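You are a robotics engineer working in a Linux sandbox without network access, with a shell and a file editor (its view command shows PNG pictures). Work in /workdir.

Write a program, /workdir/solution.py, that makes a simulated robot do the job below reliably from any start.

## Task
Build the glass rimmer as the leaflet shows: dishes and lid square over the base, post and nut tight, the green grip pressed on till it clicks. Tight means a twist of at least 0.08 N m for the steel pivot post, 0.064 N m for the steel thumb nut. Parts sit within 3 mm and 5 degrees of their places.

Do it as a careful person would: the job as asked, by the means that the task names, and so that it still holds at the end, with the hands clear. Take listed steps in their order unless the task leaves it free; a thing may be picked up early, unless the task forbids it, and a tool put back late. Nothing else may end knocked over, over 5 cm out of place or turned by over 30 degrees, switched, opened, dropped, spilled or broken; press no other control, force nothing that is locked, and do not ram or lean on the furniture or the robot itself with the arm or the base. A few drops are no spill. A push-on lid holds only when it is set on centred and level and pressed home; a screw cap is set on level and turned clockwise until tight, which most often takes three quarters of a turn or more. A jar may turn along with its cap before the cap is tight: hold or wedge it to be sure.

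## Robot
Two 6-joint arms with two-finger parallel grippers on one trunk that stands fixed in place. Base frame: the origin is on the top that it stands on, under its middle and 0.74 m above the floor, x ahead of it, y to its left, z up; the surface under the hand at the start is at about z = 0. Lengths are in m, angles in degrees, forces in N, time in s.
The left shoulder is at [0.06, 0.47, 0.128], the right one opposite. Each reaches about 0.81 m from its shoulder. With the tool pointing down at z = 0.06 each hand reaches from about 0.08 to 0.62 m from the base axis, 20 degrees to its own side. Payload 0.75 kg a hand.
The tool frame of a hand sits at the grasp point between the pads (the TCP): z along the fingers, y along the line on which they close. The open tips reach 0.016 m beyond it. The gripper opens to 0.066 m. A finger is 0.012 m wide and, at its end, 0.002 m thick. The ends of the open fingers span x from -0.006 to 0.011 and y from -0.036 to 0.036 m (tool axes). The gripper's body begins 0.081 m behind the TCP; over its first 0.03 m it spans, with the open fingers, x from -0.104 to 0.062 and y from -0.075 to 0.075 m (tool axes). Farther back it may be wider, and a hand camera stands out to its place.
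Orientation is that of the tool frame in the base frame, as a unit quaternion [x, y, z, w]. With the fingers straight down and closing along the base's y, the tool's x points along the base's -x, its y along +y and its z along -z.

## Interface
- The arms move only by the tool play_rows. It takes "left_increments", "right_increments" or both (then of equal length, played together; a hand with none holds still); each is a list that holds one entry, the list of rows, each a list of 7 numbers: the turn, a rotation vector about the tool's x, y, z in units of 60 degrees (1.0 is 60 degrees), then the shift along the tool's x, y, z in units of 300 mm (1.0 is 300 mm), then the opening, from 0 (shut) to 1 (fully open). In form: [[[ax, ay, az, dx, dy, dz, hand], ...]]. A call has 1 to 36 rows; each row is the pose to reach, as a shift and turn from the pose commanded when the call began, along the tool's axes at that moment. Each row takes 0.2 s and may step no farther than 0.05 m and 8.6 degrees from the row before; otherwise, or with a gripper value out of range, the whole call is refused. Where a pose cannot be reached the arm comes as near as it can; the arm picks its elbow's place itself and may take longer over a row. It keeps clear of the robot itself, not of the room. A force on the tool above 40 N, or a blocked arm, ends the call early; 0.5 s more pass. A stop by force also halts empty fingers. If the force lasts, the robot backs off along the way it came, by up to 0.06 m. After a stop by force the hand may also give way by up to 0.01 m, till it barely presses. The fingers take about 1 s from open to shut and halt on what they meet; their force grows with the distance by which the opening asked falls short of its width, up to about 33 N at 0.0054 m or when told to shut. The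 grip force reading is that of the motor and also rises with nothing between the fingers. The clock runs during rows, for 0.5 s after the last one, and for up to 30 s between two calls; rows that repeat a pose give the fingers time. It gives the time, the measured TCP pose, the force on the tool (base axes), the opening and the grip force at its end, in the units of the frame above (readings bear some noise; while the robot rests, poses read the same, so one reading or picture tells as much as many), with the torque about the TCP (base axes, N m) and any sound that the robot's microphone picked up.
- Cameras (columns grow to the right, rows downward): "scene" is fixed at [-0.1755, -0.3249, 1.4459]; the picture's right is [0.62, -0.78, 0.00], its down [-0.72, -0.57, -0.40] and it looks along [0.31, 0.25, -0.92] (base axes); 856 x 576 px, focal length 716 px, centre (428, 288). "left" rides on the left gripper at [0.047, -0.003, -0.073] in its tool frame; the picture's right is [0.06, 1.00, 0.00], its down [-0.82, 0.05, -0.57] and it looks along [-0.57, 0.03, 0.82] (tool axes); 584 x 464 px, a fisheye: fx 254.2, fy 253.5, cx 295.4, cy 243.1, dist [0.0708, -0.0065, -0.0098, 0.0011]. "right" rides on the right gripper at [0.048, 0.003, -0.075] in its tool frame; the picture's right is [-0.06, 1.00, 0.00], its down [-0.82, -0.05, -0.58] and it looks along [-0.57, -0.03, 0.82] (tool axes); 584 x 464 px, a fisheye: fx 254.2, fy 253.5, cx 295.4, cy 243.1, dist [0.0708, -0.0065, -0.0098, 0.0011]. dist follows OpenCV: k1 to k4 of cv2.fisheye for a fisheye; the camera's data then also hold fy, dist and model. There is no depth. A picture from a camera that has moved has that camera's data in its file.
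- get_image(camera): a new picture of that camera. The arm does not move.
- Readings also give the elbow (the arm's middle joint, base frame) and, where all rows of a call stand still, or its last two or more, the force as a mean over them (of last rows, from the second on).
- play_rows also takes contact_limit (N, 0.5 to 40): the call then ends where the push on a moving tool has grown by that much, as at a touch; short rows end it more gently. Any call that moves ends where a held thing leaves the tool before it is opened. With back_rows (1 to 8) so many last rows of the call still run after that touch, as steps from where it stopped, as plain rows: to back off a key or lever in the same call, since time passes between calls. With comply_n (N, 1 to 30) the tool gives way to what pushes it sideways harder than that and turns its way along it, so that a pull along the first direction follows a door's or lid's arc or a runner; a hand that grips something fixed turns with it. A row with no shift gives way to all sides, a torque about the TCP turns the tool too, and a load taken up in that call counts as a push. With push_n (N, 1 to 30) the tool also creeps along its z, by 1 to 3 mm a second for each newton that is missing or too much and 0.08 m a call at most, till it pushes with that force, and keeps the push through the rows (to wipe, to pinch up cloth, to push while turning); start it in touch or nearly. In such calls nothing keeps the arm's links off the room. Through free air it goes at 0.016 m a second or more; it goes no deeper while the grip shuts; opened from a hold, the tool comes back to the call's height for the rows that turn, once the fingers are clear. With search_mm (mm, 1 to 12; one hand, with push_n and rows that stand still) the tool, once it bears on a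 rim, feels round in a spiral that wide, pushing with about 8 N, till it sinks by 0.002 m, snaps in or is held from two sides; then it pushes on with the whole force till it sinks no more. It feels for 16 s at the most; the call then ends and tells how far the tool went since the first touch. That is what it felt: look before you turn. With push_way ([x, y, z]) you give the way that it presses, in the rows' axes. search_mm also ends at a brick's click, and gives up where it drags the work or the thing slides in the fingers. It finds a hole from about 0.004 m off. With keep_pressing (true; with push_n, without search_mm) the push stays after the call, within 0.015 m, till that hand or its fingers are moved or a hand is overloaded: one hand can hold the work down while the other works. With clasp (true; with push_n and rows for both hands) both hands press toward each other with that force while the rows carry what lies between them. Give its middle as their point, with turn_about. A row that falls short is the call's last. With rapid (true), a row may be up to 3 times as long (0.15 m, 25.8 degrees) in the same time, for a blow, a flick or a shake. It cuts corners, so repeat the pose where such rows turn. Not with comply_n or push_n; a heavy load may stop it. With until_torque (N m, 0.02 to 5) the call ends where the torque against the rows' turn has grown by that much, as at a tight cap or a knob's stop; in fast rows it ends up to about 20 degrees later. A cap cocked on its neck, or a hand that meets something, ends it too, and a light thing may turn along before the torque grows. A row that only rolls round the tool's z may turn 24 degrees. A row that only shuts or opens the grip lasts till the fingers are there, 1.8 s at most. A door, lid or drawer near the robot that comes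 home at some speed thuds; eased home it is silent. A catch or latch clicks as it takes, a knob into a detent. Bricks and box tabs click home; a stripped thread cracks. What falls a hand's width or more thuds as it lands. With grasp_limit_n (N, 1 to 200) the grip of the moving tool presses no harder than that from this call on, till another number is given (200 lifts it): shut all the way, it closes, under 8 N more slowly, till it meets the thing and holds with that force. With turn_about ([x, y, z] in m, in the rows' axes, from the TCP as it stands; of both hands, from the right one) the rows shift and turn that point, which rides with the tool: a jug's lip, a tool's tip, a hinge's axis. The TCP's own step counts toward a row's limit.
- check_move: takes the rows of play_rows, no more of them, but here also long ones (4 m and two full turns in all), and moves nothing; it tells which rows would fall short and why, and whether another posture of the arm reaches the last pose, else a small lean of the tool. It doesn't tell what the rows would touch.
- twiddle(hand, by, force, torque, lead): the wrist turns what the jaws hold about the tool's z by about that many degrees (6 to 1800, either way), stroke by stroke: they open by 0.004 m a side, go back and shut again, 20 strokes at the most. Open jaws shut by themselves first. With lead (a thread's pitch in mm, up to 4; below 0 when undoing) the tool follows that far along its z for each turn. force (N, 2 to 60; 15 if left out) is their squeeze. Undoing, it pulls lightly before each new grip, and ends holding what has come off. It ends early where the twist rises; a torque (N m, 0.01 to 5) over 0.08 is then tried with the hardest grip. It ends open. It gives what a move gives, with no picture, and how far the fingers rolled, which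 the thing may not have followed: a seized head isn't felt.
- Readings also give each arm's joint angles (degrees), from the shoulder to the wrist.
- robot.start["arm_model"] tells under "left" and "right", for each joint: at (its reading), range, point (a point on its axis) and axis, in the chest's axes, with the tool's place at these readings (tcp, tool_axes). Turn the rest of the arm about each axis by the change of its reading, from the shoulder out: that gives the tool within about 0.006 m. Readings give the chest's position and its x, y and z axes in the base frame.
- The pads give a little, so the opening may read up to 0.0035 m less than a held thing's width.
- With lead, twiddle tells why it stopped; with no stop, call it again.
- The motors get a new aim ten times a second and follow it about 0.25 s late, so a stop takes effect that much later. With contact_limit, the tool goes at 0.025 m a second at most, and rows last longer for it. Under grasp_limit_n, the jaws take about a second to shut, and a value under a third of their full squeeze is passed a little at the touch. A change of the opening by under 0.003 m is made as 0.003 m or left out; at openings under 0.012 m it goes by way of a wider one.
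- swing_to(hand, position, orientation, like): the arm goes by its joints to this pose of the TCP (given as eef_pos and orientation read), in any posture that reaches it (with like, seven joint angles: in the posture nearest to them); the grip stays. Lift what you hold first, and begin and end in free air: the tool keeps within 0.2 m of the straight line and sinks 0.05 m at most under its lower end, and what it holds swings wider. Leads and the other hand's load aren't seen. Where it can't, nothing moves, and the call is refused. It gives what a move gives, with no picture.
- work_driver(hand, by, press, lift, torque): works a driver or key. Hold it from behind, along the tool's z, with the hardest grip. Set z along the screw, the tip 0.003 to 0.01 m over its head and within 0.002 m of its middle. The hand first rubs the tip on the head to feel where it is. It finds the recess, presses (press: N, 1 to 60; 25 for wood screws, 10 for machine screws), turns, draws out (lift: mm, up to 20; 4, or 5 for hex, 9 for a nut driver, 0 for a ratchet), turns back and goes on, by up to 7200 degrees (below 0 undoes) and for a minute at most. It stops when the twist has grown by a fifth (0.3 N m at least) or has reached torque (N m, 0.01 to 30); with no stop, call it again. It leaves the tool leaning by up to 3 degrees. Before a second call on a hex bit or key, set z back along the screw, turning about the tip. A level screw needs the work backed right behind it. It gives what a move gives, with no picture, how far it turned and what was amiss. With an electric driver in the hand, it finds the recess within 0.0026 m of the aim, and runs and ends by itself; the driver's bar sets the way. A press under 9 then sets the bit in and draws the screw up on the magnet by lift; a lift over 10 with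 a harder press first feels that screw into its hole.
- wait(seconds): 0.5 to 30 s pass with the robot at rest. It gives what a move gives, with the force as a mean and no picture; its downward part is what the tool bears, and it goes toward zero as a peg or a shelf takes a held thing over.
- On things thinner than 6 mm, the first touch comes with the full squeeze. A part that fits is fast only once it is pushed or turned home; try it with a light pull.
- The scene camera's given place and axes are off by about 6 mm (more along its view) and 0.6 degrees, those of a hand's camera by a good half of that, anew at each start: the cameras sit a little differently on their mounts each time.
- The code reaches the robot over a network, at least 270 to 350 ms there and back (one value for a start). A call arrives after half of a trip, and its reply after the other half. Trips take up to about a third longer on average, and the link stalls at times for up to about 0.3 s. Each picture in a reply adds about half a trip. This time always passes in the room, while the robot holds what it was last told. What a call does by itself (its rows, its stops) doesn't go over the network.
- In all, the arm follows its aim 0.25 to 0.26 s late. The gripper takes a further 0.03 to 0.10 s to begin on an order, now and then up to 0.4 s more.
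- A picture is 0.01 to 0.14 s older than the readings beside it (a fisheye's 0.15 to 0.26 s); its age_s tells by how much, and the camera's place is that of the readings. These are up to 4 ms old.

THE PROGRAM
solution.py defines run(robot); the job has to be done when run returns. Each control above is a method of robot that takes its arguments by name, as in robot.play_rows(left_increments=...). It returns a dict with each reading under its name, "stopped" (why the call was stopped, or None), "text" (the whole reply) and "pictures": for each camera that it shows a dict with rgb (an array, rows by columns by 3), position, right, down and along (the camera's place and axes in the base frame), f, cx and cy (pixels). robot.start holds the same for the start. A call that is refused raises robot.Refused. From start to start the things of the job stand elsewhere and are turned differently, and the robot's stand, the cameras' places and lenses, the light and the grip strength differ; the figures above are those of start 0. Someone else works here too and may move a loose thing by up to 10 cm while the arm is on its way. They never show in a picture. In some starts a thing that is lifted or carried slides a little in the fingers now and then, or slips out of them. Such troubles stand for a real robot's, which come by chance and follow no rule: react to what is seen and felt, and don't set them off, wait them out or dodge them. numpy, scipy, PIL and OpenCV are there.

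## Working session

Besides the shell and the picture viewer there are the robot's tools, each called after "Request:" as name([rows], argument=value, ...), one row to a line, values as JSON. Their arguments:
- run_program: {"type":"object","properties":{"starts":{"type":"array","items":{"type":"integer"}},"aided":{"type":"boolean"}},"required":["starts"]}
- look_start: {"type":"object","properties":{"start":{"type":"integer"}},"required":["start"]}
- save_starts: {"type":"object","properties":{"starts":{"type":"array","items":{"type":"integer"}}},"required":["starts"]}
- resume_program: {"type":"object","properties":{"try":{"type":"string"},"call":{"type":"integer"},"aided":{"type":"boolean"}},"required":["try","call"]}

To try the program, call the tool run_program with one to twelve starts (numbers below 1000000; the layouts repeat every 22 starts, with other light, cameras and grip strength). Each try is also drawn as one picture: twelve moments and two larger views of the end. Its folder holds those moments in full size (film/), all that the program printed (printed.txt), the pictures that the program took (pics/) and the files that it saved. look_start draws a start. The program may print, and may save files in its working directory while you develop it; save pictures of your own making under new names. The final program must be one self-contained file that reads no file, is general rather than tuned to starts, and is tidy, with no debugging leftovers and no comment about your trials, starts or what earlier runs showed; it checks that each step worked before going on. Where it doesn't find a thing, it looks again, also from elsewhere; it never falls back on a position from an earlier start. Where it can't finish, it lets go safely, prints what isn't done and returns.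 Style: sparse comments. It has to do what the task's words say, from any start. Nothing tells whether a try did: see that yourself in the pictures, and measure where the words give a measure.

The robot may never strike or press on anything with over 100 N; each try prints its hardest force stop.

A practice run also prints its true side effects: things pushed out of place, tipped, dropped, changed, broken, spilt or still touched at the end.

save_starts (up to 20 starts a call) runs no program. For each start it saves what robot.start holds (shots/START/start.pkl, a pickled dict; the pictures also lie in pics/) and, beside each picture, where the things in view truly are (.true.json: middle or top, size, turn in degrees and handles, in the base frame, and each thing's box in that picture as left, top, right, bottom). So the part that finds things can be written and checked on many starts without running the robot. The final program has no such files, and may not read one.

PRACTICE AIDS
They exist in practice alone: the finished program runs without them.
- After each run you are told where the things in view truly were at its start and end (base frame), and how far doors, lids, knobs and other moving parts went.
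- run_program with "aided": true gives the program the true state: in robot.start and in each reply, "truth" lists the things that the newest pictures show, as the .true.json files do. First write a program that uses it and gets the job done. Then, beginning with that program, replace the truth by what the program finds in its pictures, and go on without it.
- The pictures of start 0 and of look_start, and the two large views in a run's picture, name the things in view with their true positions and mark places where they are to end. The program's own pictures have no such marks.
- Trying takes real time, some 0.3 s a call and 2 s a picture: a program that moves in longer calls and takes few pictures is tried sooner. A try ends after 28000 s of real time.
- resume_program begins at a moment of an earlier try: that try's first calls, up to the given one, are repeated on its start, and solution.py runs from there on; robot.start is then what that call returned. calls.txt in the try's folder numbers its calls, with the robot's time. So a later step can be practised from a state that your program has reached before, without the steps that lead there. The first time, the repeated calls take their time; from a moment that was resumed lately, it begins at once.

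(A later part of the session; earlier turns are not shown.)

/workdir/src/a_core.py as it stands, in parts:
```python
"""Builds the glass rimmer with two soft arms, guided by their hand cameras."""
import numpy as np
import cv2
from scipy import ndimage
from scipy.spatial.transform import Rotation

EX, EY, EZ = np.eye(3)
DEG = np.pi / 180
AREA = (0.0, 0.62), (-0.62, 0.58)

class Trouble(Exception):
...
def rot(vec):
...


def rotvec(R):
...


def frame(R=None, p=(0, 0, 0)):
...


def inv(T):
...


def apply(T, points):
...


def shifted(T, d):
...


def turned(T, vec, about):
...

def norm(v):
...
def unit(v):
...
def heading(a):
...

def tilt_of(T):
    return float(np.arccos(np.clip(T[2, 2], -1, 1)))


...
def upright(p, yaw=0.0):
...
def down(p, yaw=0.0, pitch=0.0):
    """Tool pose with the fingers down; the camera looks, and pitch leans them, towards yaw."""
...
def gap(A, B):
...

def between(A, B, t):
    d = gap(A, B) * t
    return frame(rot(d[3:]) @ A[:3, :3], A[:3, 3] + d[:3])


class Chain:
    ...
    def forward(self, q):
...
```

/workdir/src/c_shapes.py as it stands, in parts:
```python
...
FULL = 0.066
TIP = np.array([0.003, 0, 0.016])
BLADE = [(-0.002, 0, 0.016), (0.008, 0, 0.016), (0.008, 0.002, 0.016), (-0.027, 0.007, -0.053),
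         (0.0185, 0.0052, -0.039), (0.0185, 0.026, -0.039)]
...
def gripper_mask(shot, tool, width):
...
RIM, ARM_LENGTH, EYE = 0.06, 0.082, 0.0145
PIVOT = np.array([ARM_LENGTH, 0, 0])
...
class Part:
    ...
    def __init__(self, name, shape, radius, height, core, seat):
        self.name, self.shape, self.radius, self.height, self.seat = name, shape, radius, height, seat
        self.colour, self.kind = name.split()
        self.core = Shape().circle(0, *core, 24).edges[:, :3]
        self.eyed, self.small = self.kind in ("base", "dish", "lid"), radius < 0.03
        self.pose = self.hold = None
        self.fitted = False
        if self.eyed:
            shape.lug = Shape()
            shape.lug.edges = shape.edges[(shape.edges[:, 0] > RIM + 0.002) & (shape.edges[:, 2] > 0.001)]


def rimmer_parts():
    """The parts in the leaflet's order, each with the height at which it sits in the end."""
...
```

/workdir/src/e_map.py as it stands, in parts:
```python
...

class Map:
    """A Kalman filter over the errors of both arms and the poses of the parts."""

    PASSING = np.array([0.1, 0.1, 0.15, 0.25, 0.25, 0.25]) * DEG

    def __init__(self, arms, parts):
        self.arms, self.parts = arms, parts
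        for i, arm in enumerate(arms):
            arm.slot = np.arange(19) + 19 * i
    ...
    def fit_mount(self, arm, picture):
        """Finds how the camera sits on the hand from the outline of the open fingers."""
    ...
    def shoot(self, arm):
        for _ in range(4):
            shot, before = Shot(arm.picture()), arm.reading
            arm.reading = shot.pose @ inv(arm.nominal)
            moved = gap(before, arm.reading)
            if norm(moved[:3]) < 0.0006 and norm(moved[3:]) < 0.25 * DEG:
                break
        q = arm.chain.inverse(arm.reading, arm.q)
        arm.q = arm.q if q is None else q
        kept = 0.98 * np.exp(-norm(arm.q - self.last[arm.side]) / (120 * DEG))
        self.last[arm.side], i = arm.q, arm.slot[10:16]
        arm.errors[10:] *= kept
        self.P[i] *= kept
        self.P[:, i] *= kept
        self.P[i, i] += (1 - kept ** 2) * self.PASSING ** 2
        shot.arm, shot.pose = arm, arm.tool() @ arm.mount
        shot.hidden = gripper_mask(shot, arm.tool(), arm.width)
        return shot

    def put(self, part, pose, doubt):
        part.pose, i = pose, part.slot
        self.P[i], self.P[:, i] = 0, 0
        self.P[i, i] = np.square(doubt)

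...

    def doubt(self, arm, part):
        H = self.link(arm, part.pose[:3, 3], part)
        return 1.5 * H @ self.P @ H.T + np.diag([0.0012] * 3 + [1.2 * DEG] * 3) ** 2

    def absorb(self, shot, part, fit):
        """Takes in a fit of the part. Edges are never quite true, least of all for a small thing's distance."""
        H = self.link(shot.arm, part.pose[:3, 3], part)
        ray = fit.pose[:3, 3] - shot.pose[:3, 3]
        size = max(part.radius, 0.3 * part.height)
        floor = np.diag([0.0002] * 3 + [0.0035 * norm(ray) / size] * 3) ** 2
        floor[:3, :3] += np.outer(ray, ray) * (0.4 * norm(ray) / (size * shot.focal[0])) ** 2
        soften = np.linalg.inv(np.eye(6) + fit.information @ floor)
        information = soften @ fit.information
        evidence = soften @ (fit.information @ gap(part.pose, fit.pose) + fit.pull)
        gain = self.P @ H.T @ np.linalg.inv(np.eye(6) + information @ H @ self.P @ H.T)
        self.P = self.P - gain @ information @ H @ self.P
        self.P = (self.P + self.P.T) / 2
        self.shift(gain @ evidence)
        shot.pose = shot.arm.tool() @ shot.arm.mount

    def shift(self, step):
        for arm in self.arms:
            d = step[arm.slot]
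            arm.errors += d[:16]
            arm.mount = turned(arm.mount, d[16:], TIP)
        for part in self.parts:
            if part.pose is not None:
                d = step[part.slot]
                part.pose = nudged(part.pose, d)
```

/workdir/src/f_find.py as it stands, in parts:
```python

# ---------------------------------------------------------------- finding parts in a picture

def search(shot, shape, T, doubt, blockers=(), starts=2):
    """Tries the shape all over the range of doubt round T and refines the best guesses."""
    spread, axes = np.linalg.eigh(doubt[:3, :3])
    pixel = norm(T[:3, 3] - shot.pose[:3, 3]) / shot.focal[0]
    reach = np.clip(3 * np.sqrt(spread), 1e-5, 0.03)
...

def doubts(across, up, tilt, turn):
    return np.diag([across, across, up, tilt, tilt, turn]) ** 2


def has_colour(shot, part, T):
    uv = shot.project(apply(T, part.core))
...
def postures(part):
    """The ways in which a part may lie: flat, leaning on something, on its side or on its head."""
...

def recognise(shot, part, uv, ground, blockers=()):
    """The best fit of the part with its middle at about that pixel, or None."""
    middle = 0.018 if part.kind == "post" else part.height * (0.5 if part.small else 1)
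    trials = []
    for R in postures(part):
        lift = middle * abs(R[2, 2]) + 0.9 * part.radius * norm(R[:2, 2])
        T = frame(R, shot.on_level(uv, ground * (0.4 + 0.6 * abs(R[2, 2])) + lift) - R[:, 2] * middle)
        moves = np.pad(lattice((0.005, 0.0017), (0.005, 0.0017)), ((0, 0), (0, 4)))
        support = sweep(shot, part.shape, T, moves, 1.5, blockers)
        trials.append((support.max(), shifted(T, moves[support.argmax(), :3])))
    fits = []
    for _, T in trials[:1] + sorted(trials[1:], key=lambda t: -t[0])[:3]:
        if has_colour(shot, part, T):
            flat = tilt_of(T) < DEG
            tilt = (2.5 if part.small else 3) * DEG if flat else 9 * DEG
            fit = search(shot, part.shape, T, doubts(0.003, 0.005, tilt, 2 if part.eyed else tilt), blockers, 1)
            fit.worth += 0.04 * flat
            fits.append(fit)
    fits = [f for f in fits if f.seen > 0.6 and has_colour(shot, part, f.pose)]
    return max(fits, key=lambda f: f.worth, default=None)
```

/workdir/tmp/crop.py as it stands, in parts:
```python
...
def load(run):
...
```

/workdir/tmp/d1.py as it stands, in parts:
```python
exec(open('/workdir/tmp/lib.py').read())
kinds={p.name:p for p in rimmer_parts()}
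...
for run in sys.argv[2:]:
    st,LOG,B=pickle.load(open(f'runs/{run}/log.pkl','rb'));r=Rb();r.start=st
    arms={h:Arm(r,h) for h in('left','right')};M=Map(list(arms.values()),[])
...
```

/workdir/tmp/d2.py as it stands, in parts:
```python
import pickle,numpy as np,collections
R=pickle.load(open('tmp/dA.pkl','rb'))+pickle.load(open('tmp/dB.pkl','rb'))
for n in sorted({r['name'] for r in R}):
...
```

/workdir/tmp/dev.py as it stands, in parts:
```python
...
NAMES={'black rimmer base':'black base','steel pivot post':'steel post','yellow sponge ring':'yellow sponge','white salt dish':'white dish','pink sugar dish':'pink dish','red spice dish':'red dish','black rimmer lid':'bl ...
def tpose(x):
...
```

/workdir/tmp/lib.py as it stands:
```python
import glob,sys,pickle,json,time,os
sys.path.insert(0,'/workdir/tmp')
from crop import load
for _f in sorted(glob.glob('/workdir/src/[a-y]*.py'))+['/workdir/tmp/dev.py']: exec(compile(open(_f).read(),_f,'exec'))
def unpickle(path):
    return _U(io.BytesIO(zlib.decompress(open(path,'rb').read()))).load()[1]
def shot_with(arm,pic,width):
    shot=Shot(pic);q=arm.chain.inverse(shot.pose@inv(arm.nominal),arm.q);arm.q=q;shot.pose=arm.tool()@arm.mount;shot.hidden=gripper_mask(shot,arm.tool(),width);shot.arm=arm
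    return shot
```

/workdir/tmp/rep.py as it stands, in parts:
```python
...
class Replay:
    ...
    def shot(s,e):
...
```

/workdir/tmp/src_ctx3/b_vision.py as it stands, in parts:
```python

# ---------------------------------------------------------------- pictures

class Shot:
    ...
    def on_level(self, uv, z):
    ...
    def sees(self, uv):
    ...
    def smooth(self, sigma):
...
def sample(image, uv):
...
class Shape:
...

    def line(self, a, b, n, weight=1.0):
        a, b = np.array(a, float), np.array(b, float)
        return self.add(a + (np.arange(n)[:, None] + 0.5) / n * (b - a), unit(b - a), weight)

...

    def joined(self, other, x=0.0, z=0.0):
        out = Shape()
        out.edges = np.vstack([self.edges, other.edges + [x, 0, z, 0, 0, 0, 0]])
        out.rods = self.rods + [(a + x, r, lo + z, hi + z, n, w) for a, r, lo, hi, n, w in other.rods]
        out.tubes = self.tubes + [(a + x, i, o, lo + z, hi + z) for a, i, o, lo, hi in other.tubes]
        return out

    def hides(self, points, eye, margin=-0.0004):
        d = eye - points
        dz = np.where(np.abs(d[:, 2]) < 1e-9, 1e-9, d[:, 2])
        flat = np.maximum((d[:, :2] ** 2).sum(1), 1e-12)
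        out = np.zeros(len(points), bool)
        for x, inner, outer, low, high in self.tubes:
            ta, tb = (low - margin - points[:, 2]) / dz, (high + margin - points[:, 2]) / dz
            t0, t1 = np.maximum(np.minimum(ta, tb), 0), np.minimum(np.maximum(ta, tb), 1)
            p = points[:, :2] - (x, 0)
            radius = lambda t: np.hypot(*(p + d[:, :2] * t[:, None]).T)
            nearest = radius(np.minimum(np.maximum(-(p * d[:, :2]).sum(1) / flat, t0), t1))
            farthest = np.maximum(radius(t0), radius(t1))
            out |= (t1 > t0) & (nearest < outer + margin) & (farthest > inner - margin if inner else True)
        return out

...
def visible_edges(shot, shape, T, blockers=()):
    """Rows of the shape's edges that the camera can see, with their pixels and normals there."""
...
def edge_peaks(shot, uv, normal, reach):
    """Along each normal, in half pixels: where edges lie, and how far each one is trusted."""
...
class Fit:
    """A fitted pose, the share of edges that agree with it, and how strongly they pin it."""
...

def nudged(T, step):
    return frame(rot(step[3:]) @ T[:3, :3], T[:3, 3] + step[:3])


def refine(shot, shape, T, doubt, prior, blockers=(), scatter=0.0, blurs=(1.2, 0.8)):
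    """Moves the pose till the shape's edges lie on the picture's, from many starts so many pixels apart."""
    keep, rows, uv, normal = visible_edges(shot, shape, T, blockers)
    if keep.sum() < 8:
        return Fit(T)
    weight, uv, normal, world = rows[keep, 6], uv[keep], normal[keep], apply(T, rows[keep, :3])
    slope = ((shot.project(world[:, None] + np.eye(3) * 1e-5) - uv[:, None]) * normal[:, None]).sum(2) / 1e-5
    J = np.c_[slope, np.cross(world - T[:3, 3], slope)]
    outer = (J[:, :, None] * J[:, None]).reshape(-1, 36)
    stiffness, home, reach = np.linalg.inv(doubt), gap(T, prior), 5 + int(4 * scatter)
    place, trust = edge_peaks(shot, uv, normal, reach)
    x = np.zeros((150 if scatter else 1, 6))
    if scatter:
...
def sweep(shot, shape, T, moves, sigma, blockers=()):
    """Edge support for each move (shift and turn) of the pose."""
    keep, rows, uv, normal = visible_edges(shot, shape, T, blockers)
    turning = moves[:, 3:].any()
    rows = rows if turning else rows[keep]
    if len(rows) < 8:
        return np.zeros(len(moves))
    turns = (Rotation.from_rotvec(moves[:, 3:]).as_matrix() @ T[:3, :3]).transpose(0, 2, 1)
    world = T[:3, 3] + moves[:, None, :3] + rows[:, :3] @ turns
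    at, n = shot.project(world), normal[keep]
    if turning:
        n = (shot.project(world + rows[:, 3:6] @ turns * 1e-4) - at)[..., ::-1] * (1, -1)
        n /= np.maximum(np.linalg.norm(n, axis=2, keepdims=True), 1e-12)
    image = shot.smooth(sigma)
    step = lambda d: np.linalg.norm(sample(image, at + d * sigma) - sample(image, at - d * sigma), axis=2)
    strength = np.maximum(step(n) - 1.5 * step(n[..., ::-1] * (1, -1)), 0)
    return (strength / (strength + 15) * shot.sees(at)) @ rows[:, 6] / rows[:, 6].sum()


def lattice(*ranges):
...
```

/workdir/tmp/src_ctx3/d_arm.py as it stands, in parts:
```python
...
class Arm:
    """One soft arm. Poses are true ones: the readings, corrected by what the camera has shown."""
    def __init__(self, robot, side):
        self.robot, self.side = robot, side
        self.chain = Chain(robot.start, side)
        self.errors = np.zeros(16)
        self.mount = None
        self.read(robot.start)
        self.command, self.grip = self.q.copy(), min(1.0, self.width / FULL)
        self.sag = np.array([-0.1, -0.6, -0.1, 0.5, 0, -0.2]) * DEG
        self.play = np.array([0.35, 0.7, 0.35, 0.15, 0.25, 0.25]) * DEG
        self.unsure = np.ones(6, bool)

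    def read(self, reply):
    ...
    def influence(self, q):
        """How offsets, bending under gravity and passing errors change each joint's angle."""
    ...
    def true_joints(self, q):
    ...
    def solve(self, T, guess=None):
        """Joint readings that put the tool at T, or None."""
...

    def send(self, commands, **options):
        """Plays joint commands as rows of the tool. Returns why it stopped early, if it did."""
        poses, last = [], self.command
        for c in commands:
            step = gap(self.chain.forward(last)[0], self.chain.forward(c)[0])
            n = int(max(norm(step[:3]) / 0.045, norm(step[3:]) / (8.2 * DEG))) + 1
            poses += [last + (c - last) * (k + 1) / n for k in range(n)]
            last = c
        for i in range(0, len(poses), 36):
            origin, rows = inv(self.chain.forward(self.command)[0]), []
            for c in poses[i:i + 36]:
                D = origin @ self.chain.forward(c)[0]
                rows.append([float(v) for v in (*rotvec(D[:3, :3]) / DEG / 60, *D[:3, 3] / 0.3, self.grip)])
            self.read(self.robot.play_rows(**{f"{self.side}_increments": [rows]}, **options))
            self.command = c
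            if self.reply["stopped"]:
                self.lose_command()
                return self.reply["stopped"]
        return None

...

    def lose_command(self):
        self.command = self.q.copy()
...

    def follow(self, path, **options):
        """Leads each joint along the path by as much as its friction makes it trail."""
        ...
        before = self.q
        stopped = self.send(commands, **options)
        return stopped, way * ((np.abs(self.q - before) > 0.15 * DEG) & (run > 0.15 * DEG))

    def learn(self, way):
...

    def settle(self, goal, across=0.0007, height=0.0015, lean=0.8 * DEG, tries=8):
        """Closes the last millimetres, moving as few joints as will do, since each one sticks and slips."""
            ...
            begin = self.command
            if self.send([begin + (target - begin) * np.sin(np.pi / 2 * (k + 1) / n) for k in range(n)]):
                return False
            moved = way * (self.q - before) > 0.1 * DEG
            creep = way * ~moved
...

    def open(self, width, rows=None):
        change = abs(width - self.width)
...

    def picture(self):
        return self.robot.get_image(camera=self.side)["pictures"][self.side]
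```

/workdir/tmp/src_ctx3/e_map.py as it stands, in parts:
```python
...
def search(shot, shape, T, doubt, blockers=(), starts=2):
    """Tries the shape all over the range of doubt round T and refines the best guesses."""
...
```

```bash
cd /workdir && cat > tmp/d3.py <<'EOF'
exec(open('/workdir/tmp/lib.py').read())
kinds={p.name:p for p in rimmer_parts()}
class Rb: pass
R=[r for r in pickle.load(open('tmp/dA.pkl','rb'))+pickle.load(open('tmp/dB.pkl','rb')) if r['score']>.45 and kinds[r['name']].small]
for run in sorted({r['run'] for r in R}):
    st,LOG,B=pickle.load(open(f'runs/{run}/log.pkl','rb'));r=Rb();r.start=st
    arms={h:Arm(r,h) for h in('left','right')};M=Map(list(arms.values()),[])
    for h,a in arms.items(): M.fit_mount(a,st['pictures'][h])
    for k in sorted({r['k'] for r in R if r['run']==run}):
        l=LOG[k];a=arms[l['side']];a.q=np.array(l['q']);shot=shot_with(a,l['pic'],l['g'] if l['g']<.1 else FULL)
        big=[x for x in l['truth'] if x['name'] in NAMES and x['size'][0]>.1]
        for r in R:
            if r['run']==run and r['k']==k:
                p=kinds[r['name']];T=r['pose'];r['ori']=sweep(shot,p.shape,T,np.zeros((1,6)),1)[0]
                keep,rows,uv,n=visible_edges(shot,p.shape,T);place,trust=edge_peaks(shot,uv[keep],n[keep],5);w=rows[keep,6]
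                g=lambda o:(trust*np.exp(-.5*((place-o)/.8)**2)).max(1)@w/w.sum()
                r['chance']=np.mean([g(o) for o in(-4,-3,3,4)])
                c=T[:3,3];r['leaf']=c[1]>.13 and c[0]>.53 or c[1]>.55
                r['inbig']=any(norm(tpose(x)[:2,3]-c[:2])<.075 or (x['size'][0]>.15 and norm(apply(tpose(x),PIVOT)[:2]-c[:2])<.035) for x in big)
                im=cv2.getRectSubPix(shot.rgb,(60,60),tuple(map(float,r['uv'])));r['im']=im
pickle.dump(R,open('tmp/dC.pkl','wb'))
EOF
python tmp/d3.py; cat > tmp/d4.py <<'EOF'
import pickle,numpy as np,cv2
R=pickle.load(open('tmp/dC.pkl','rb'));rows=[]
for n in sorted({r['name'] for r in R}):
    G=[r for r in R if r['name']==n and r['ok'] and r['rank']<9 and r['d']<.03];B=[r for r in R if r['name']==n and not r['ok'] and not r['leaf'] and not r['inbig'] and r['d']>.02]
    for key,f in(('score',lambda r:r['score']),('ori',lambda r:r['ori']),('net',lambda r:r['score']-r['chance']),('both',lambda r:r['score']+r['ori']-r['chance'])):
        print(n,key,'true',np.percentile([f(r) for r in G],[10,25,50,90]).round(2),'false',len(B),np.sort([f(r) for r in B])[::-1][[0,1,2,4,8,16] if len(B)>16 else slice(None)].round(2),'flat',np.sort([f(r) for r in B if r['tilt']<10])[::-1][:4].round(2))
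    B.sort(key=lambda r:-r['score']-r['ori']);ims=[cv2.resize(r['im'][...,::-1],(100,100)) for r in B[:10]];ims+=[np.zeros((100,100,3),np.uint8)]*(10-len(ims));rows.append(np.hstack(ims))
    print('    ',[(*np.round(r['pose'][:2,3],2).tolist(),r['rank']) for r in B[:10]])
cv2.imwrite('tmp/a.png',np.vstack(rows))
EOF
python tmp/d4.py
```

```text
brass spacer score true [0.54 0.62 0.66 0.72] false 111 [0.81 0.8  0.8  0.66 0.64 0.62] flat [0.46]
brass spacer ori true [0.45 0.52 0.56 0.65] false 111 [0.76 0.75 0.73 0.62 0.57 0.56] flat [0.28]
brass spacer net true [0.35 0.41 0.45 0.55] false 111 [0.63 0.58 0.57 0.51 0.47 0.46] flat [0.18]
brass spacer both true [0.83 0.94 1.01 1.17] false 111 [1.31 1.31 1.26 1.09 1.   0.95] flat [0.47]
     [(0.34, -0.19, 15), (0.29, -0.17, 18), (0.29, -0.17, 15), (0.3, -0.17, 17), (0.44, 0.2, 8), (0.08, -0.6, 14), (0.32, -0.21, 19), (0.46, 0.19, 4), (0.1, -0.6, 6), (0.2, 0.12, 5)]
green grip score true [0.54 0.59 0.62 0.67] false 0 [] flat []
green grip ori true [0.47 0.5  0.53 0.61] false 0 [] flat []
green grip net true [0.36 0.41 0.45 0.54] false 0 [] flat []
green grip both true [0.86 0.91 0.97 1.1 ] false 0 [] flat []
     []
steel nut score true [0.58 0.64 0.67 0.75] false 352 [0.72 0.72 0.72 0.71 0.68 0.67] flat [0.5  0.48]
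steel nut ori true [0.5  0.58 0.62 0.71] false 352 [0.7  0.68 0.68 0.67 0.66 0.64] flat [0.46 0.44]
steel nut net true [0.41 0.52 0.56 0.64] false 352 [0.65 0.63 0.63 0.59 0.56 0.54] flat [0.33 0.25]
steel nut both true [0.92 1.11 1.18 1.33] false 352 [1.3  1.26 1.24 1.22 1.2  1.13] flat [0.77 0.71]
     [(0.19, -0.48, 12), (0.19, -0.45, 9), (0.31, -0.54, 16), (0.51, 0.44, 16), (0.21, -0.49, 8), (0.51, 0.44, 12), (0.5, 0.29, 12), (0.15, -0.4, 12), (0.17, -0.42, 10), (0.24, -0.12, 6)]
steel post score true [0.5  0.53 0.56 0.6 ] false 57 [0.67 0.64 0.61 0.6  0.57 0.53] flat []
steel post ori true [0.28 0.32 0.35 0.4 ] false 57 [0.64 0.62 0.59 0.56 0.52 0.4 ] flat []
steel post net true [0.3  0.35 0.38 0.42] false 57 [0.51 0.5  0.44 0.41 0.37 0.34] flat []
steel post both true [0.59 0.69 0.74 0.79] false 57 [1.07 1.06 1.04 0.97 0.84 0.74] flat []
     [(0.48, 0.22, 15), (0.08, 0.33, 16), (0.48, 0.25, 14), (0.23, -0.36, 15), (0.19, -0.46, 6), (0.48, 0.21, 17), (0.42, 0.25, 9), (0.13, 0.03, 17), (0.53, 0.3, 15), (0.18, -0.38, 5)]
```

View /workdir/tmp/a.png

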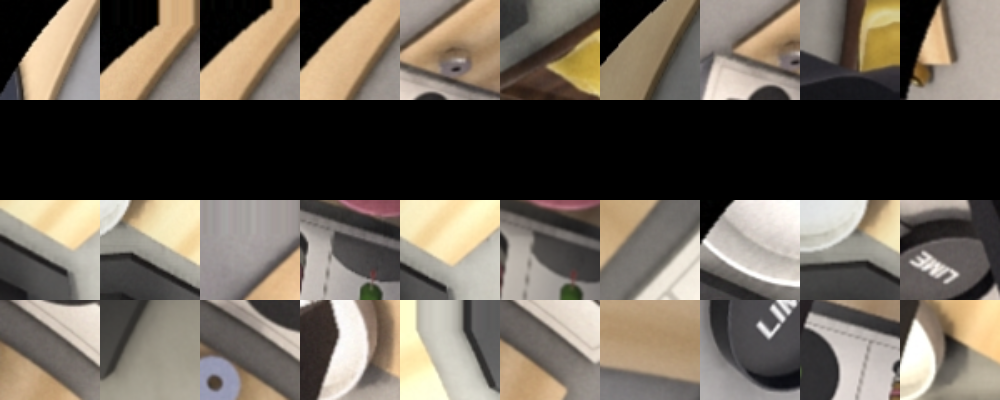

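```bash
cd /workdir && python - <<'EOF'
s=open('src/b_vision.py').read()
s=s.replace('''    image = shot.smooth(sigma)
    step = lambda d: np.linalg.norm(sample(image, at + d * sigma) - sample(image, at - d * sigma), axis=2)
    strength = np.maximum(step(n) - 1.5 * step(n[..., ::-1] * (1, -1)), 0)
    return (strength / (strength + 15) * shot.sees(at)) @ rows[:, 6] / rows[:, 6].sum()
''','''    return edge_support(shot, at, n, sigma) @ rows[:, 6] / rows[:, 6].sum()


def edge_support(shot, uv, normal, sigma):
    image = shot.smooth(sigma)
    step = lambda d: np.linalg.norm(sample(image, uv + d * sigma) - sample(image, uv - d * sigma), axis=-1)
    strength = np.maximum(step(normal) - 1.5 * step(normal[..., ::-1] * (1, -1)), 0)
    return strength / (strength + 15) * shot.sees(uv)


def closure(shot, shape, T, blockers=()):
    """Edge support in the outline's weakest direction. A strip between two straight edges has none."""
    keep, rows, uv, normal = visible_edges(shot, shape, T, blockers)
    angle = np.arctan2(normal[keep, 1], normal[keep, 0])
    weight = np.cos(angle - np.arange(8)[:, None] * np.pi / 8) ** 16 * rows[keep, 6]
    return float((weight @ edge_support(shot, uv[keep], normal[keep], 1) / (weight.sum(1) + 1e-9)).min())
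''')
open('src/b_vision.py','w').write(s)
s=open('tmp/d3.py').read().replace("r['ori']=sweep(shot,p.shape,T,np.zeros((1,6)),1)[0]","r['ori']=closure(shot,p.shape,T)")
open('tmp/d3.py','w').write(s)
s=open('tmp/d4.py').read().replace("(('score',lambda r:r['score']),('ori',lambda r:r['ori']),('net',lambda r:r['score']-r['chance']),('both',lambda r:r['score']+r['ori']-r['chance']))","(('ori',lambda r:r['ori']),)").replace("-r['score']-r['ori']","-r['ori']")
open('tmp/d4.py','w').write(s)
EOF
python tmp/d3.py; python tmp/d4.py
```

```text
brass spacer ori true [0.31 0.37 0.44 0.58] false 111 [0.21 0.2  0.17 0.16 0.14 0.1 ] flat [0.14]
     [(0.49, -0.47, 3), (0.21, 0.15, 5), (0.45, 0.2, 16), (0.45, 0.21, 10), (0.41, -0.23, 11), (0.34, -0.49, 18), (0.21, 0.3, 9), (0.33, -0.55, 8), (0.18, 0.19, 1), (0.5, -0.34, 18)]
green grip ori true [0.31 0.39 0.43 0.49] false 0 [] flat []
     []
steel nut ori true [0.4  0.47 0.54 0.66] false 352 [0.37 0.31 0.31 0.29 0.21 0.14] flat [0.37 0.31]
     [(0.13, -0.37, 1), (0.49, -0.27, 2), (0.12, -0.37, 1), (0.3, -0.12, 4), (0.26, -0.07, 1), (0.29, -0.12, 3), (0.53, 0.34, 13), (0.51, -0.34, 10), (0.18, -0.18, 8), (0.39, -0.25, 12)]
steel post ori true [0.23 0.24 0.28 0.32] false 57 [0.31 0.31 0.3  0.26 0.22 0.17] flat []
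     [(0.52, 0.47, 8), (0.31, -0.07, 1), (0.52, 0.29, 10), (0.52, 0.46, 8), (0.5, 0.29, 19), (0.16, -0.03, 4), (0.5, 0.29, 13), (0.51, 0.29, 16), (0.52, 0.33, 3), (0.53, 0.34, 13)]
```

View /workdir/tmp/a.png

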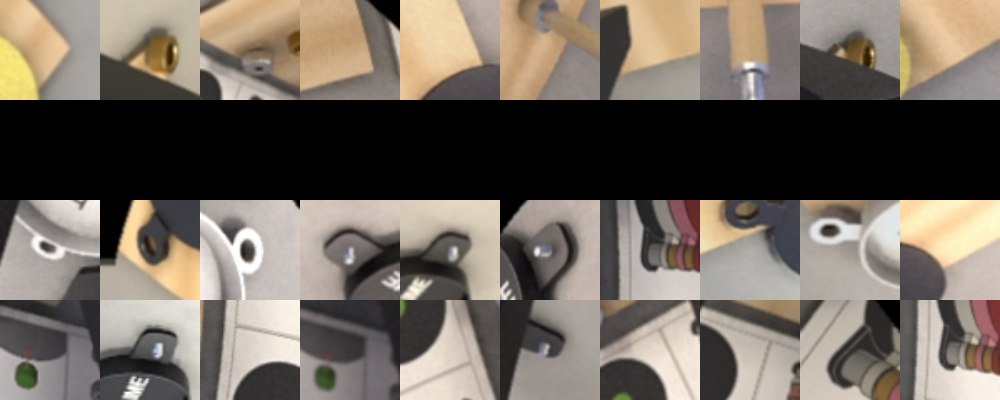

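```bash
cd /workdir
python - <<'EOF'
s=open('src/a_core.py').read()
s=s.replace('''def tilt_of(T):''','''def hand_yaw(T):
    return float(np.arctan2(-T[0, 1], T[1, 1]))


def tilt_of(T):''')
s=s.replace('''def between(A, B, t):
    d = gap(A, B) * t
    return frame(rot(d[3:]) @ A[:3, :3], A[:3, 3] + d[:3])
''','''def nudged(T, step):
    return frame(rot(step[3:]) @ T[:3, :3], T[:3, 3] + step[:3])


def doubts(across, up, tilt, turn):
    return np.diag([across, across, up, tilt, tilt, turn]) ** 2
''')
open('src/a_core.py','w').write(s)

s=open('src/b_vision.py').read()
s=s.replace('''def nudged(T, step):
    return frame(rot(step[3:]) @ T[:3, :3], T[:3, 3] + step[:3])


''','')
i=s.index('    def joined(');j=s.index('    def hides(')
s=s[:i]+'''    def balls(self):
        """Spheres (x, y, z, radius) that stand in for the shape when keeping clear of it."""
        rows = []
        for x, _, outer, low, high in self.tubes:
            if outer > 0.03:
                rows += [(*(heading(a) * (outer - 0.011) + EZ * (low + high) / 2), 0.011) for a in np.arange(18) * 20 * DEG]
            else:
                n = int((high - low) / (2 * outer)) + 1
                rows += [(x, 0, low + (k + 0.5) / n * (high - low), outer) for k in range(n)]
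        return np.array(rows)

'''+s[j:]
s=s.replace("if keep.sum() < 8:\n        return Fit(T)","if keep.sum() < 16:\n        return Fit(T)")
open('src/b_vision.py','w').write(s)

s=open('src/c_shapes.py').read()
s=s.replace('''        self.pose = self.hold = None
        self.fitted = False
''','''        self.balls = shape.balls()
        self.middle = EZ * (0.018 if self.kind == "post" else height / 2 if self.small else height)
        self.pose = self.hold = None
        self.lost, self.fitted, self.done = True, False, False
''')
open('src/c_shapes.py','w').write(s)

s=open('src/d_arm.py').read()
s=s.replace("        self.mount = None\n","        self.sign = 1 if side == \"left\" else -1\n        self.mount = self.nominal = self.held = None\n")
i=s.index('    def line(');j=s.index('    def settle(')
s=s[:i]+'''    def line(self, goal, speed, point=(0, 0, 0), begin=None):
        """Joint readings that take a point which rides with the tool to the goal, in an arc round the shoulder."""
        begin, end = self.q if begin is None else begin, self.solve(goal)
        if end is None:
            raise Trouble(f"the {self.side} arm can't reach {np.round(goal[:3, 3], 2)}")
        a, b = (apply(T, point) - self.chain.points[0] for T in (self.tool(begin), goal))
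        n = int(1.5 * max(norm(b - a) / (0.2 * speed), np.abs(end - begin).max() / (7.5 * DEG))) + 3
        a, b = (np.array([np.arctan2(p[1], p[0]), norm(p[:2]), p[2]]) for p in (a, b))
        path = []
        for t in (1 - np.cos(np.linspace(0, np.pi, n + 1)[1:-1])) / 2:
            guess, (angle, radius, z) = begin + t * (end - begin), a + t * (b - a)
            R = self.tool(guess)[:3, :3]
            q = self.solve(frame(R, self.chain.points[0] + heading(angle) * radius + EZ * z - R @ point), guess)
            path.append(guess if q is None else q)
        return path + [end]

    def move(self, goal, speed=0.2, point=(0, 0, 0)):
        for _ in range(3):
            way = self.follow(self.line(goal, speed, point))
            miss = gap(self.tool(), goal)
            if norm(miss[:3]) < 0.02 and norm(miss[3:]) < 6 * DEG:
                return self.learn(way)
            self.command = self.q + self.sag + way * self.play
            self.unsure[:] = True
        raise Trouble(f"the {self.side} arm doesn't get to {np.round(goal[:3, 3], 2)}")

    def rise(self, height, speed=0.06):
        self.move(shifted(self.tool(), EZ * height), speed)

    def push(self, goal, speed=0.02):
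        """Goes towards the goal, expecting that something may be in the way."""
        self.follow(self.line(goal, speed))

    def feel(self, force, width):
        """Presses down, feeling round for a hole. True if something clicked."""
        way = [float(v) for v in -self.tool()[2, :3]]
        self.play_rows([[0, 0, 0, 0, 0, 0, self.grip]] * 10, push_n=force, search_mm=width, push_way=way)
        self.lose_command()
        return any(line.startswith("heard") and ("snap" in line or "click" in line) for line in self.reply["text"].split("\\n"))

'''+s[j:]
i=s.index('    def send(');j=s.index('    def lose_command(')
s=s[:i]+'''    def play_rows(self, rows, **options):
        self.read(self.robot.play_rows(**{f"{self.side}_increments": [rows]}, **options))
        if self.reply["stopped"] and "push_n" not in options:
            self.lose_command()
            raise Trouble(f"the {self.side} arm stopped: {self.reply['stopped']}")

    def send(self, commands, **options):
        """Plays joint commands as rows of the tool."""
        poses, last = [], self.command
        for c in commands:
            step = gap(self.chain.forward(last)[0], self.chain.forward(c)[0])
            n = int(max(norm(step[:3]) / 0.045, norm(step[3:]) / (8.2 * DEG))) + 1
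            poses += [last + (c - last) * (k + 1) / n for k in range(n)]
            last = c
        for i in range(0, len(poses), 36):
            origin = inv(self.chain.forward(self.command)[0])
            moves = [origin @ self.chain.forward(c)[0] for c in poses[i:i + 36]]
            self.play_rows([[float(v) for v in (*rotvec(D[:3, :3]) / DEG / 60, *D[:3, 3] / 0.3, self.grip)] for D in moves], **options)
            self.command = poses[i:i + 36][-1]

    def rolled(self):
        return self.command[5] * self.chain.spin

    def roll(self, angle):
        """Turns the last joint alone, clockwise as seen from above. Returns the torque against it."""
        turns = np.linspace(0, angle, int(abs(angle) / (23 * DEG)) + 2)[1:] / DEG / 60
        self.play_rows([[0, 0, float(a), 0, 0, 0, self.grip] for a in turns])
        self.command = self.command + np.eye(6)[5] * angle * self.chain.spin
        return self.reply[f"{self.side}_wrist_torque"][2]

'''+s[j:]
s=s.replace("def follow(self, path, **options):","def follow(self, path):")
s=s.replace('''        stopped = self.send(commands, **options)
        return stopped, way *''','''        self.send(commands)
        return way *''')
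s=s.replace('''            if self.send([begin + (target - begin) * np.sin(np.pi / 2 * (k + 1) / n) for k in range(n)]):
                return False
''','''            self.send([begin + (target - begin) * np.sin(np.pi / 2 * (k + 1) / n) for k in range(n)])
''')
i=s.index('    def open(');j=s.index('    def picture(')
s=s[:i]+'''    def open(self, width):
        if abs(width - self.grip * FULL) > 0.001:
            self.grip = float(np.clip(width / FULL, 0, 1))
            self.send([self.command] * int(2 + 5 * abs(width - self.width) / FULL))

    def shut(self, force=200, width=0.0):
        self.grip = width / FULL
        self.send([self.command] * 4, grasp_limit_n=force)

'''+s[j:]
open('src/d_arm.py','w').write(s)

s=open('src/e_map.py').read()
i=s.index('    def put(');j=s.index('    def doubt(')
s=s[:i]+'''    def put(self, part, pose, doubt, fitted=False):
        """Starts a part's estimate afresh. A fitted part rides with the base, and its doubt is relative to that."""
        self.carry(part, pose)
        part.lost, part.fitted = False, fitted
        self.P[part.slot], self.P[:, part.slot] = 0, 0
        self.loosen(part, doubt)

    def carry(self, part, pose):
        for other in self.parts:
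            if other.fitted and part is self.parts[0]:
                other.pose = pose @ inv(part.pose) @ other.pose
        part.pose = pose

    def loosen(self, part, doubt):
        self.P[np.ix_(part.slot, part.slot)] += doubt

    def link(self, arm, part):
        """How each unknown moves the part as the arm's camera sees it."""
        point, base = part.pose[:3, 3], self.parts[0]
        T, J = arm.chain.forward(arm.true_joints(arm.q))
        mount = np.vstack([np.cross(T[:3, :3].T, T[:3, 3] - apply(T, TIP)).T, T[:3, :3]])
        H = np.zeros((6, len(self.P)))
        H[:, arm.slot] = -lever(point - T[:3, 3]) @ np.c_[J @ arm.influence(arm.q), mount]
        H[:, part.slot] = np.eye(6)
        if part.fitted:
            H[:, base.slot] = lever(point - base.pose[:3, 3])
        return H

'''+s[j:]
s=s.replace("H = self.link(arm, part.pose[:3, 3], part)","H = self.link(arm, part)").replace("H = self.link(shot.arm, part.pose[:3, 3], part)","H = self.link(shot.arm, part)")
s=s.replace("return 1.5 * H @ self.P @ H.T + np.diag([0.0012] * 3 + [1.2 * DEG] * 3) ** 2","return 1.5 * H @ self.P @ H.T + doubts(0.001, 0.001, DEG, DEG)")
s=s.replace('''                d = step[part.slot]
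                part.pose = nudged(part.pose, d)''','''                self.carry(part, nudged(part.pose, step[part.slot]))''')
s=s.replace('''class Map:''','''def lever(offset):
    """Takes a small shift and turn at one point to those at another, so far off."""
    L = np.eye(6)
    L[:3, 3:] = np.cross(np.eye(3), offset).T
    return L


class Map:''')
s=s.replace('''        shot.hidden = gripper_mask(shot, arm.tool(), arm.width)
''','''        shot.hidden = gripper_mask(shot, arm.tool(), arm.width)
        if arm.held:
            arm.held.pose = arm.tool() @ arm.held.hold
''')
s=s.replace('''        shot.pose = shot.arm.tool() @ shot.arm.mount
''','''        shot.pose = shot.arm.tool() @ shot.arm.mount
        if shot.arm.held:
            shot.arm.held.pose = shot.arm.tool() @ shot.arm.held.hold
''')
open('src/e_map.py','w').write(s)

s=open('src/f_find.py').read()
s=s.replace('''def doubts(across, up, tilt, turn):
    return np.diag([across, across, up, tilt, tilt, turn]) ** 2


''','')
i=s.index('def recognise(')
s=s[:i]+'''def recognise(shot, part, uv, ground, blockers=(), thorough=False):
    """Credible fits of the part with its middle at about that pixel, the best first."""
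    def resting(R):
        lift = part.middle[2] * abs(R[2, 2]) + 0.9 * part.radius * norm(R[:2, 2])
        return frame(R, shot.on_level(uv, ground - 0.005 * norm(R[:2, 2]) + lift) - R @ part.middle)

    def best_shift(T):
        moves = np.pad(lattice((0.005, 0.0017), (0.005, 0.0017)), ((0, 0), (0, 4)))
        support = sweep(shot, part.shape, T, moves, 1.5, blockers)
        return support.max(), shifted(T, moves[support.argmax(), :3])

    def fitted(T, tilt):
        return search(shot, part.shape, T, doubts(0.003, 0.005, tilt, 2 if part.eyed else tilt), blockers, 1)

    def credible(fit):
        closed = not part.small or closure(shot, part.shape, fit.pose, blockers) > (0.17 if part.kind == "post" else 0.24)
        return fit.score > GOOD and fit.seen > 0.55 and closed and has_colour(shot, part, fit.pose)

    flat, *others = map(resting, postures(part))
    if not has_colour(shot, part, flat):
        return []
    fits = [fitted(best_shift(flat)[1], 2.5 * DEG)]
    fits[0].worth += 0.04
    if thorough or not credible(fits[0]):
        fits += [fitted(T, 9 * DEG) for _, T in sorted(map(best_shift, others), key=lambda t: -t[0])[:5 if thorough else 2]]
    return sorted(filter(credible, fits), key=lambda f: -f.worth)
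'''
s=s.replace("finding parts in a picture\n\n","finding parts in a picture\n\nGOOD, FAIR = 0.47, 0.42\n\n\n")
open('src/f_find.py','w').write(s)
EOF
cat > src/g_plan.py <<'EOF'


# ---------------------------------------------------------------- keeping clear

FINGER = np.array([(0.003, 0.002, 0.012, 0.004), (0.002, 0.005, 0.001, 0.007), (0, 0.01, -0.018, 0.013),
                   (-0.003, 0.016, -0.05, 0.021)])
BODY = np.array([(0.048, 0, -0.085, 0.022), (0, 0.058, -0.097, 0.02), (0, -0.058, -0.097, 0.02), (0, 0.025, -0.1, 0.025),
                 (0, -0.025, -0.1, 0.025), (-0.05, 0, -0.11, 0.028), (-0.097, 0, -0.115, 0.032), (0, 0, -0.15, 0.045),
                 (0, 0, -0.2, 0.045)])
ARM_FOOT = np.array([(0, 0, z, 0.068) for z in (0.03, 0.08, 0.13)]
                    + [(*(heading(a) * 0.095), 0.01) for a in np.arange(24) * 15 * DEG])


def placed(T, balls):
    return np.c_[apply(T, balls[:, :3]), balls[:, 3]]


def hand_balls(width):
    finger = FINGER + (0, width / 2, 0, 0)
    return np.vstack([BODY, finger, finger * (1, -1, 1, 1)])


def apart(a, b):
    return float((cdist(a[:, :3], b[:, :3]) - a[:, 3:] - b[:, 3]).min())


def room(balls):
    """Distance to the side wall, the back wall, the leaflet's stand and the robot's own pole."""
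    x, y, z, r = balls.T
    leaflet = np.maximum(0.88 * (0.51 + 0.55 * z - x), 0.15 - y)
    return float((np.min([AREA[1][1] - y, 0.67 - x, leaflet, np.hypot(x, y) - 0.045], axis=0) - r).min())


class Planner:
    """Chooses poses and ways that keep the hands and their loads clear of everything."""

    def __init__(self, arms, parts):
        self.arms, self.parts = arms, parts

    def obstacles(self, arm, ignore=(), margin=0.0):
        balls = [placed(upright(a.chain.points[0] * (1, 1, 0)), ARM_FOOT) for a in self.arms]
        balls += [placed(p.pose, p.balls) + (0, 0, 0, margin) for p in self.parts if not p.lost and p not in ignore]
        return np.vstack(balls)

    def clearance(self, arm, q, obstacles, width, load=None):
        T = arm.tool(q)
        hand = placed(T, hand_balls(width))
        floor = (hand[:len(BODY), 2] - BODY[:, 3]).min() - 0.012
        reach = heading(q[0] * arm.chain.axes[0][2]) * np.sin(q[1]) + EZ * np.cos(q[1])
        balls = np.vstack([hand, np.r_[arm.chain.points[1] + 0.3 * reach, 0.05]] + ([] if load is None else [placed(T, load)]))
        return min(floor, room(balls), apart(balls, obstacles))

    def strain(self, arm, T, obstacles, width, load=None):
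        """How awkward a pose is. Infinite if it is out of reach or touches something."""
        q = arm.solve(T)
        free = -1 if q is None else self.clearance(arm, q, obstacles, width, load)
        if free < 0:
            return np.inf
        beyond = lambda value, limit, scale: max(0, (value - limit * DEG) / (scale * DEG)) ** 2
        joints = beyond(abs(q[5]), 130, 30) + beyond(q[2], 125, 20) + beyond(-q[2], -45, 20) + beyond(-q[4], -35, 15)
        lean = np.pi - tilt_of(T)
        return 3 * max(0, 1 - free / 0.02) ** 2 + (lean / (30 * DEG)) ** 2 + joints + 3 * norm(T[:3, 3] - arm.chain.points[0])

    def near(self, point):
        return [a for a in self.arms if norm((point - a.chain.points[0])[:2]) < 0.66]

    def hub(self, arm):
        return down((0.32, 0.3 * arm.sign, 0.21))

    def route(self, arm, goal):
        """Poses that lead up, across and down to the goal, no higher than need be."""
        held = arm.held
        load = placed(held.hold, held.balls) if held else None
        balls = np.vstack([hand_balls(arm.width)] + ([load] if held else []))
        obstacles = self.obstacles(arm, [held], 0.015)

        def raised(T, level):
            for U in (T, down(T[:3, 3], hand_yaw(T))):
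                U = shifted(U, EZ * max(0, level - (placed(U, balls) @ (0, 0, 1, -1)).min()))
                if arm.solve(U) is not None:
                    return U
            return T

        def least(poses):
            legs = [arm.line(b, 0.4, begin=arm.solve(a)) for a, b in zip(poses, poses[1:])]
            return min(self.clearance(arm, q, obstacles, arm.width, load) for leg in legs for q in leg)

        best, hub = (-np.inf, [goal]), self.hub(arm)[:3, 3]
        for level in (0.055, 0.095, 0.14)[2 * self.parts[1].lost:]:
            a, b = raised(arm.tool(), level), raised(goal, level)
            for way in ([a, b], [a] + [raised(down(hub, hand_yaw(T)), level) for T in (a, b)] + [b])[:1 + (level > 0.1)]:
                if all(arm.solve(T) is not None for T in way):
                    best = max(best, (least(way), way + [goal]), key=lambda option: option[0])
                    if best[0] > -0.002:
                        return best[1]
        return best[1]

    def viewpoint(self, part, yaw=None, arms=None):
        """An arm and a pose from which its camera sees the part from close by."""
        point, options = apply(part.pose, part.middle), []
        height = max(point[2] + (0.06 if part.small else 0.085), (placed(part.pose, part.balls) @ (0, 0, 1, 1)).max() + 0.04)
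        for arm in arms or self.near(point):
            obstacles = self.obstacles(arm, margin=0.01)
            wanted = hand_yaw(arm.tool()) if yaw is None else yaw
            for turn, lean, up in product(np.arange(-5, 7) * 30 * DEG, (0, -20 * DEG, 20 * DEG), (0, 0.05)):
                T = down(point, wanted + turn, lean) @ frame(None, (0.01, 0, point[2] - height - up))
                cost = self.strain(arm, T, obstacles, FULL) + (0.3 if yaw is None else 2) * turn ** 2 + 20 * up
                options.append((cost, arm, T))
        return cheapest(options, f"no view of the {part.name}")

    def grasp(self, part):
        """An arm and a way for it to take the part, if at all possible one in which it can be fitted."""
        options = []
        for arm in self.near(part.pose[:3, 3]):
            obstacles = self.obstacles(arm, [part] + [p for p in self.parts if p.fitted and on_axis(part, self.parts[0])])
            for way in grasps(part):
                cost = way.cost + self.strain(arm, way.tool(part), obstacles, way.opening)
                if cost < np.inf:
                    options.append((cost + self.strain(arm, way.tool(part, 0.05), obstacles, way.opening), arm, way))
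        return cheapest(options, f"no way to take the {part.name}")

    def rest(self, arm):
        """A free place on the table for the held part: upright if the hand can do that, else on its side."""
        part, options = arm.held, []
        obstacles, load = self.obstacles(arm, [part], 0.008), placed(part.hold, part.balls)
        for x, y, yaw in product((0.44, 0.4, 0.48, 0.3, 0.2), (0, 0.08, 0.12, -0.08), np.arange(12) * 30 * DEG):
            at = np.array([x, y * arm.sign, 0])
            facing = np.dot(heading(yaw), unit(arm.chain.points[0] - at))
            poses = [(0, upright(at))]
            if part.small:
                side = unit(part.hold[:3, 1] @ EY * EY + np.cross(part.hold[:3, 2], np.cross(EY, part.hold[:3, 2])))
                spin = rot(EZ * np.arctan2(*(part.hold[:3, :3].T @ side)[:2]))
                poses = [(20 * abs(tip), frame(rot(EY * tip * np.pi / 2) @ spin, at + EZ * part.radius * abs(tip))) for tip in (0, 1, -1)]
            for cost, pose in poses:
                pose = turned(pose, EZ * yaw, at)
                cost += 2 * (1 - facing) * part.eyed + 3 * (1 - pose[:3, 2] @ unit(arm.chain.points[0] - at)) * (cost > 0)
                options.append((cost + 4 * abs(y) + self.strain(arm, pose @ inv(part.hold), obstacles, 0.045, load), pose))
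        return cheapest(options, f"no place to set the {part.name} down")[0]


def cheapest(options, complaint):
    best = min(options, key=lambda option: option[0], default=(np.inf,))
    if best[0] == np.inf:
        raise Trouble(complaint)
    return best[1:]


def on_axis(part, base):
    point = apply(part.pose, PIVOT * part.eyed)
    return norm((point - apply(base.pose, PIVOT))[:2]) < 0.01


class Grasp:
    """The fingers close over a point of the part, which lies so deep between them and is that thick."""

    def __init__(self, point, yaw, bite, thickness, lean=0.0, direct=True):
        self.local = down(point, yaw, lean) @ frame(None, (-0.002, 0, bite - TIP[2]))
        self.thickness, self.opening = thickness, thickness + 0.018
        self.direct, self.cost = direct, (lean / (20 * DEG)) ** 2 if direct else 30 + abs(lean)

    def tool(self, part, back=0.0):
        T = part.pose @ self.local
        short = apply(part.pose, part.shape.edges[:, :3])[:, 2].min() + 0.001 - apply(T, BLADE[:2])[:, 2].min()
        return T @ frame(None, (0, 0, -back - max(0, short) / max(0.5, -T[2, 2])))


def grasps(part):
    up = part.pose[2, :3]
    round_about = np.arctan2(up[1], up[0]) * part.small + np.arange(24) * 15 * DEG
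    walls = lambda r, z, bite, thickness, direct: [
        Grasp(heading(a) * r + EZ * z, a + side, bite, thickness, 0, direct)
        for a in round_about[2:-1] for side in (np.pi / 2, -np.pi / 2)]
    if part.kind == "sponge":
        return walls(0.039, 0.014, 0.0045, 0.026, True)
    if part.eyed:
        ring = [Grasp(PIVOT + EZ * 0.005, np.pi, 0.0035, 2 * EYE)] * (part.kind != "base")
        if part.kind == "lid":
            return ring + [Grasp(EZ * 0.012, a, 0.006, 0.0216, 0, False) for a in round_about]
        return ring + walls(0.0586, part.height - 0.005, 0.008, 0.004, False)
    z, bite, thickness = WAISTS[part.kind]
    ways = [Grasp(EZ * z, a, bite + 0.003 * abs(np.sin(lean)), thickness, lean, abs(lean) < 21 * DEG)
            for a in round_about for lean in np.arange(-18, 18) * 10 * DEG]
    upward = lambda way: up @ way.local[:3, :3]
    return [w for w in ways if abs(upward(w)[1]) < 0.15 and upward(w)[2] < -np.cos((25 if up[2] > 0.98 else 52) * DEG)]


WAISTS = {"spacer": (0.006, 0.003, 0.026), "nut": (0.0105, 0.004, 0.03), "grip": (0.013, 0.006, 0.028),
          "post": (0.078, 0.009, 0.014)}
EOF
sed -i 's/^import numpy as np$/from itertools import product\n\nimport numpy as np/; s/^from scipy.spatial.transform/from scipy.spatial.distance import cdist\nfrom scipy.spatial.transform/; s/(-0.62, 0.58)/(-0.62, 0.575)/' src/a_core.py; head -16 src/a_core.py
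```

```text
"""Builds the glass rimmer with two soft arms, guided by their hand cameras."""
from itertools import product

import numpy as np
import cv2
from scipy import ndimage
from scipy.spatial.distance import cdist
from scipy.spatial.transform import Rotation

EX, EY, EZ = np.eye(3)
DEG = np.pi / 180
AREA = (0.0, 0.62), (-0.62, 0.575)


class Trouble(Exception):
    pass
```

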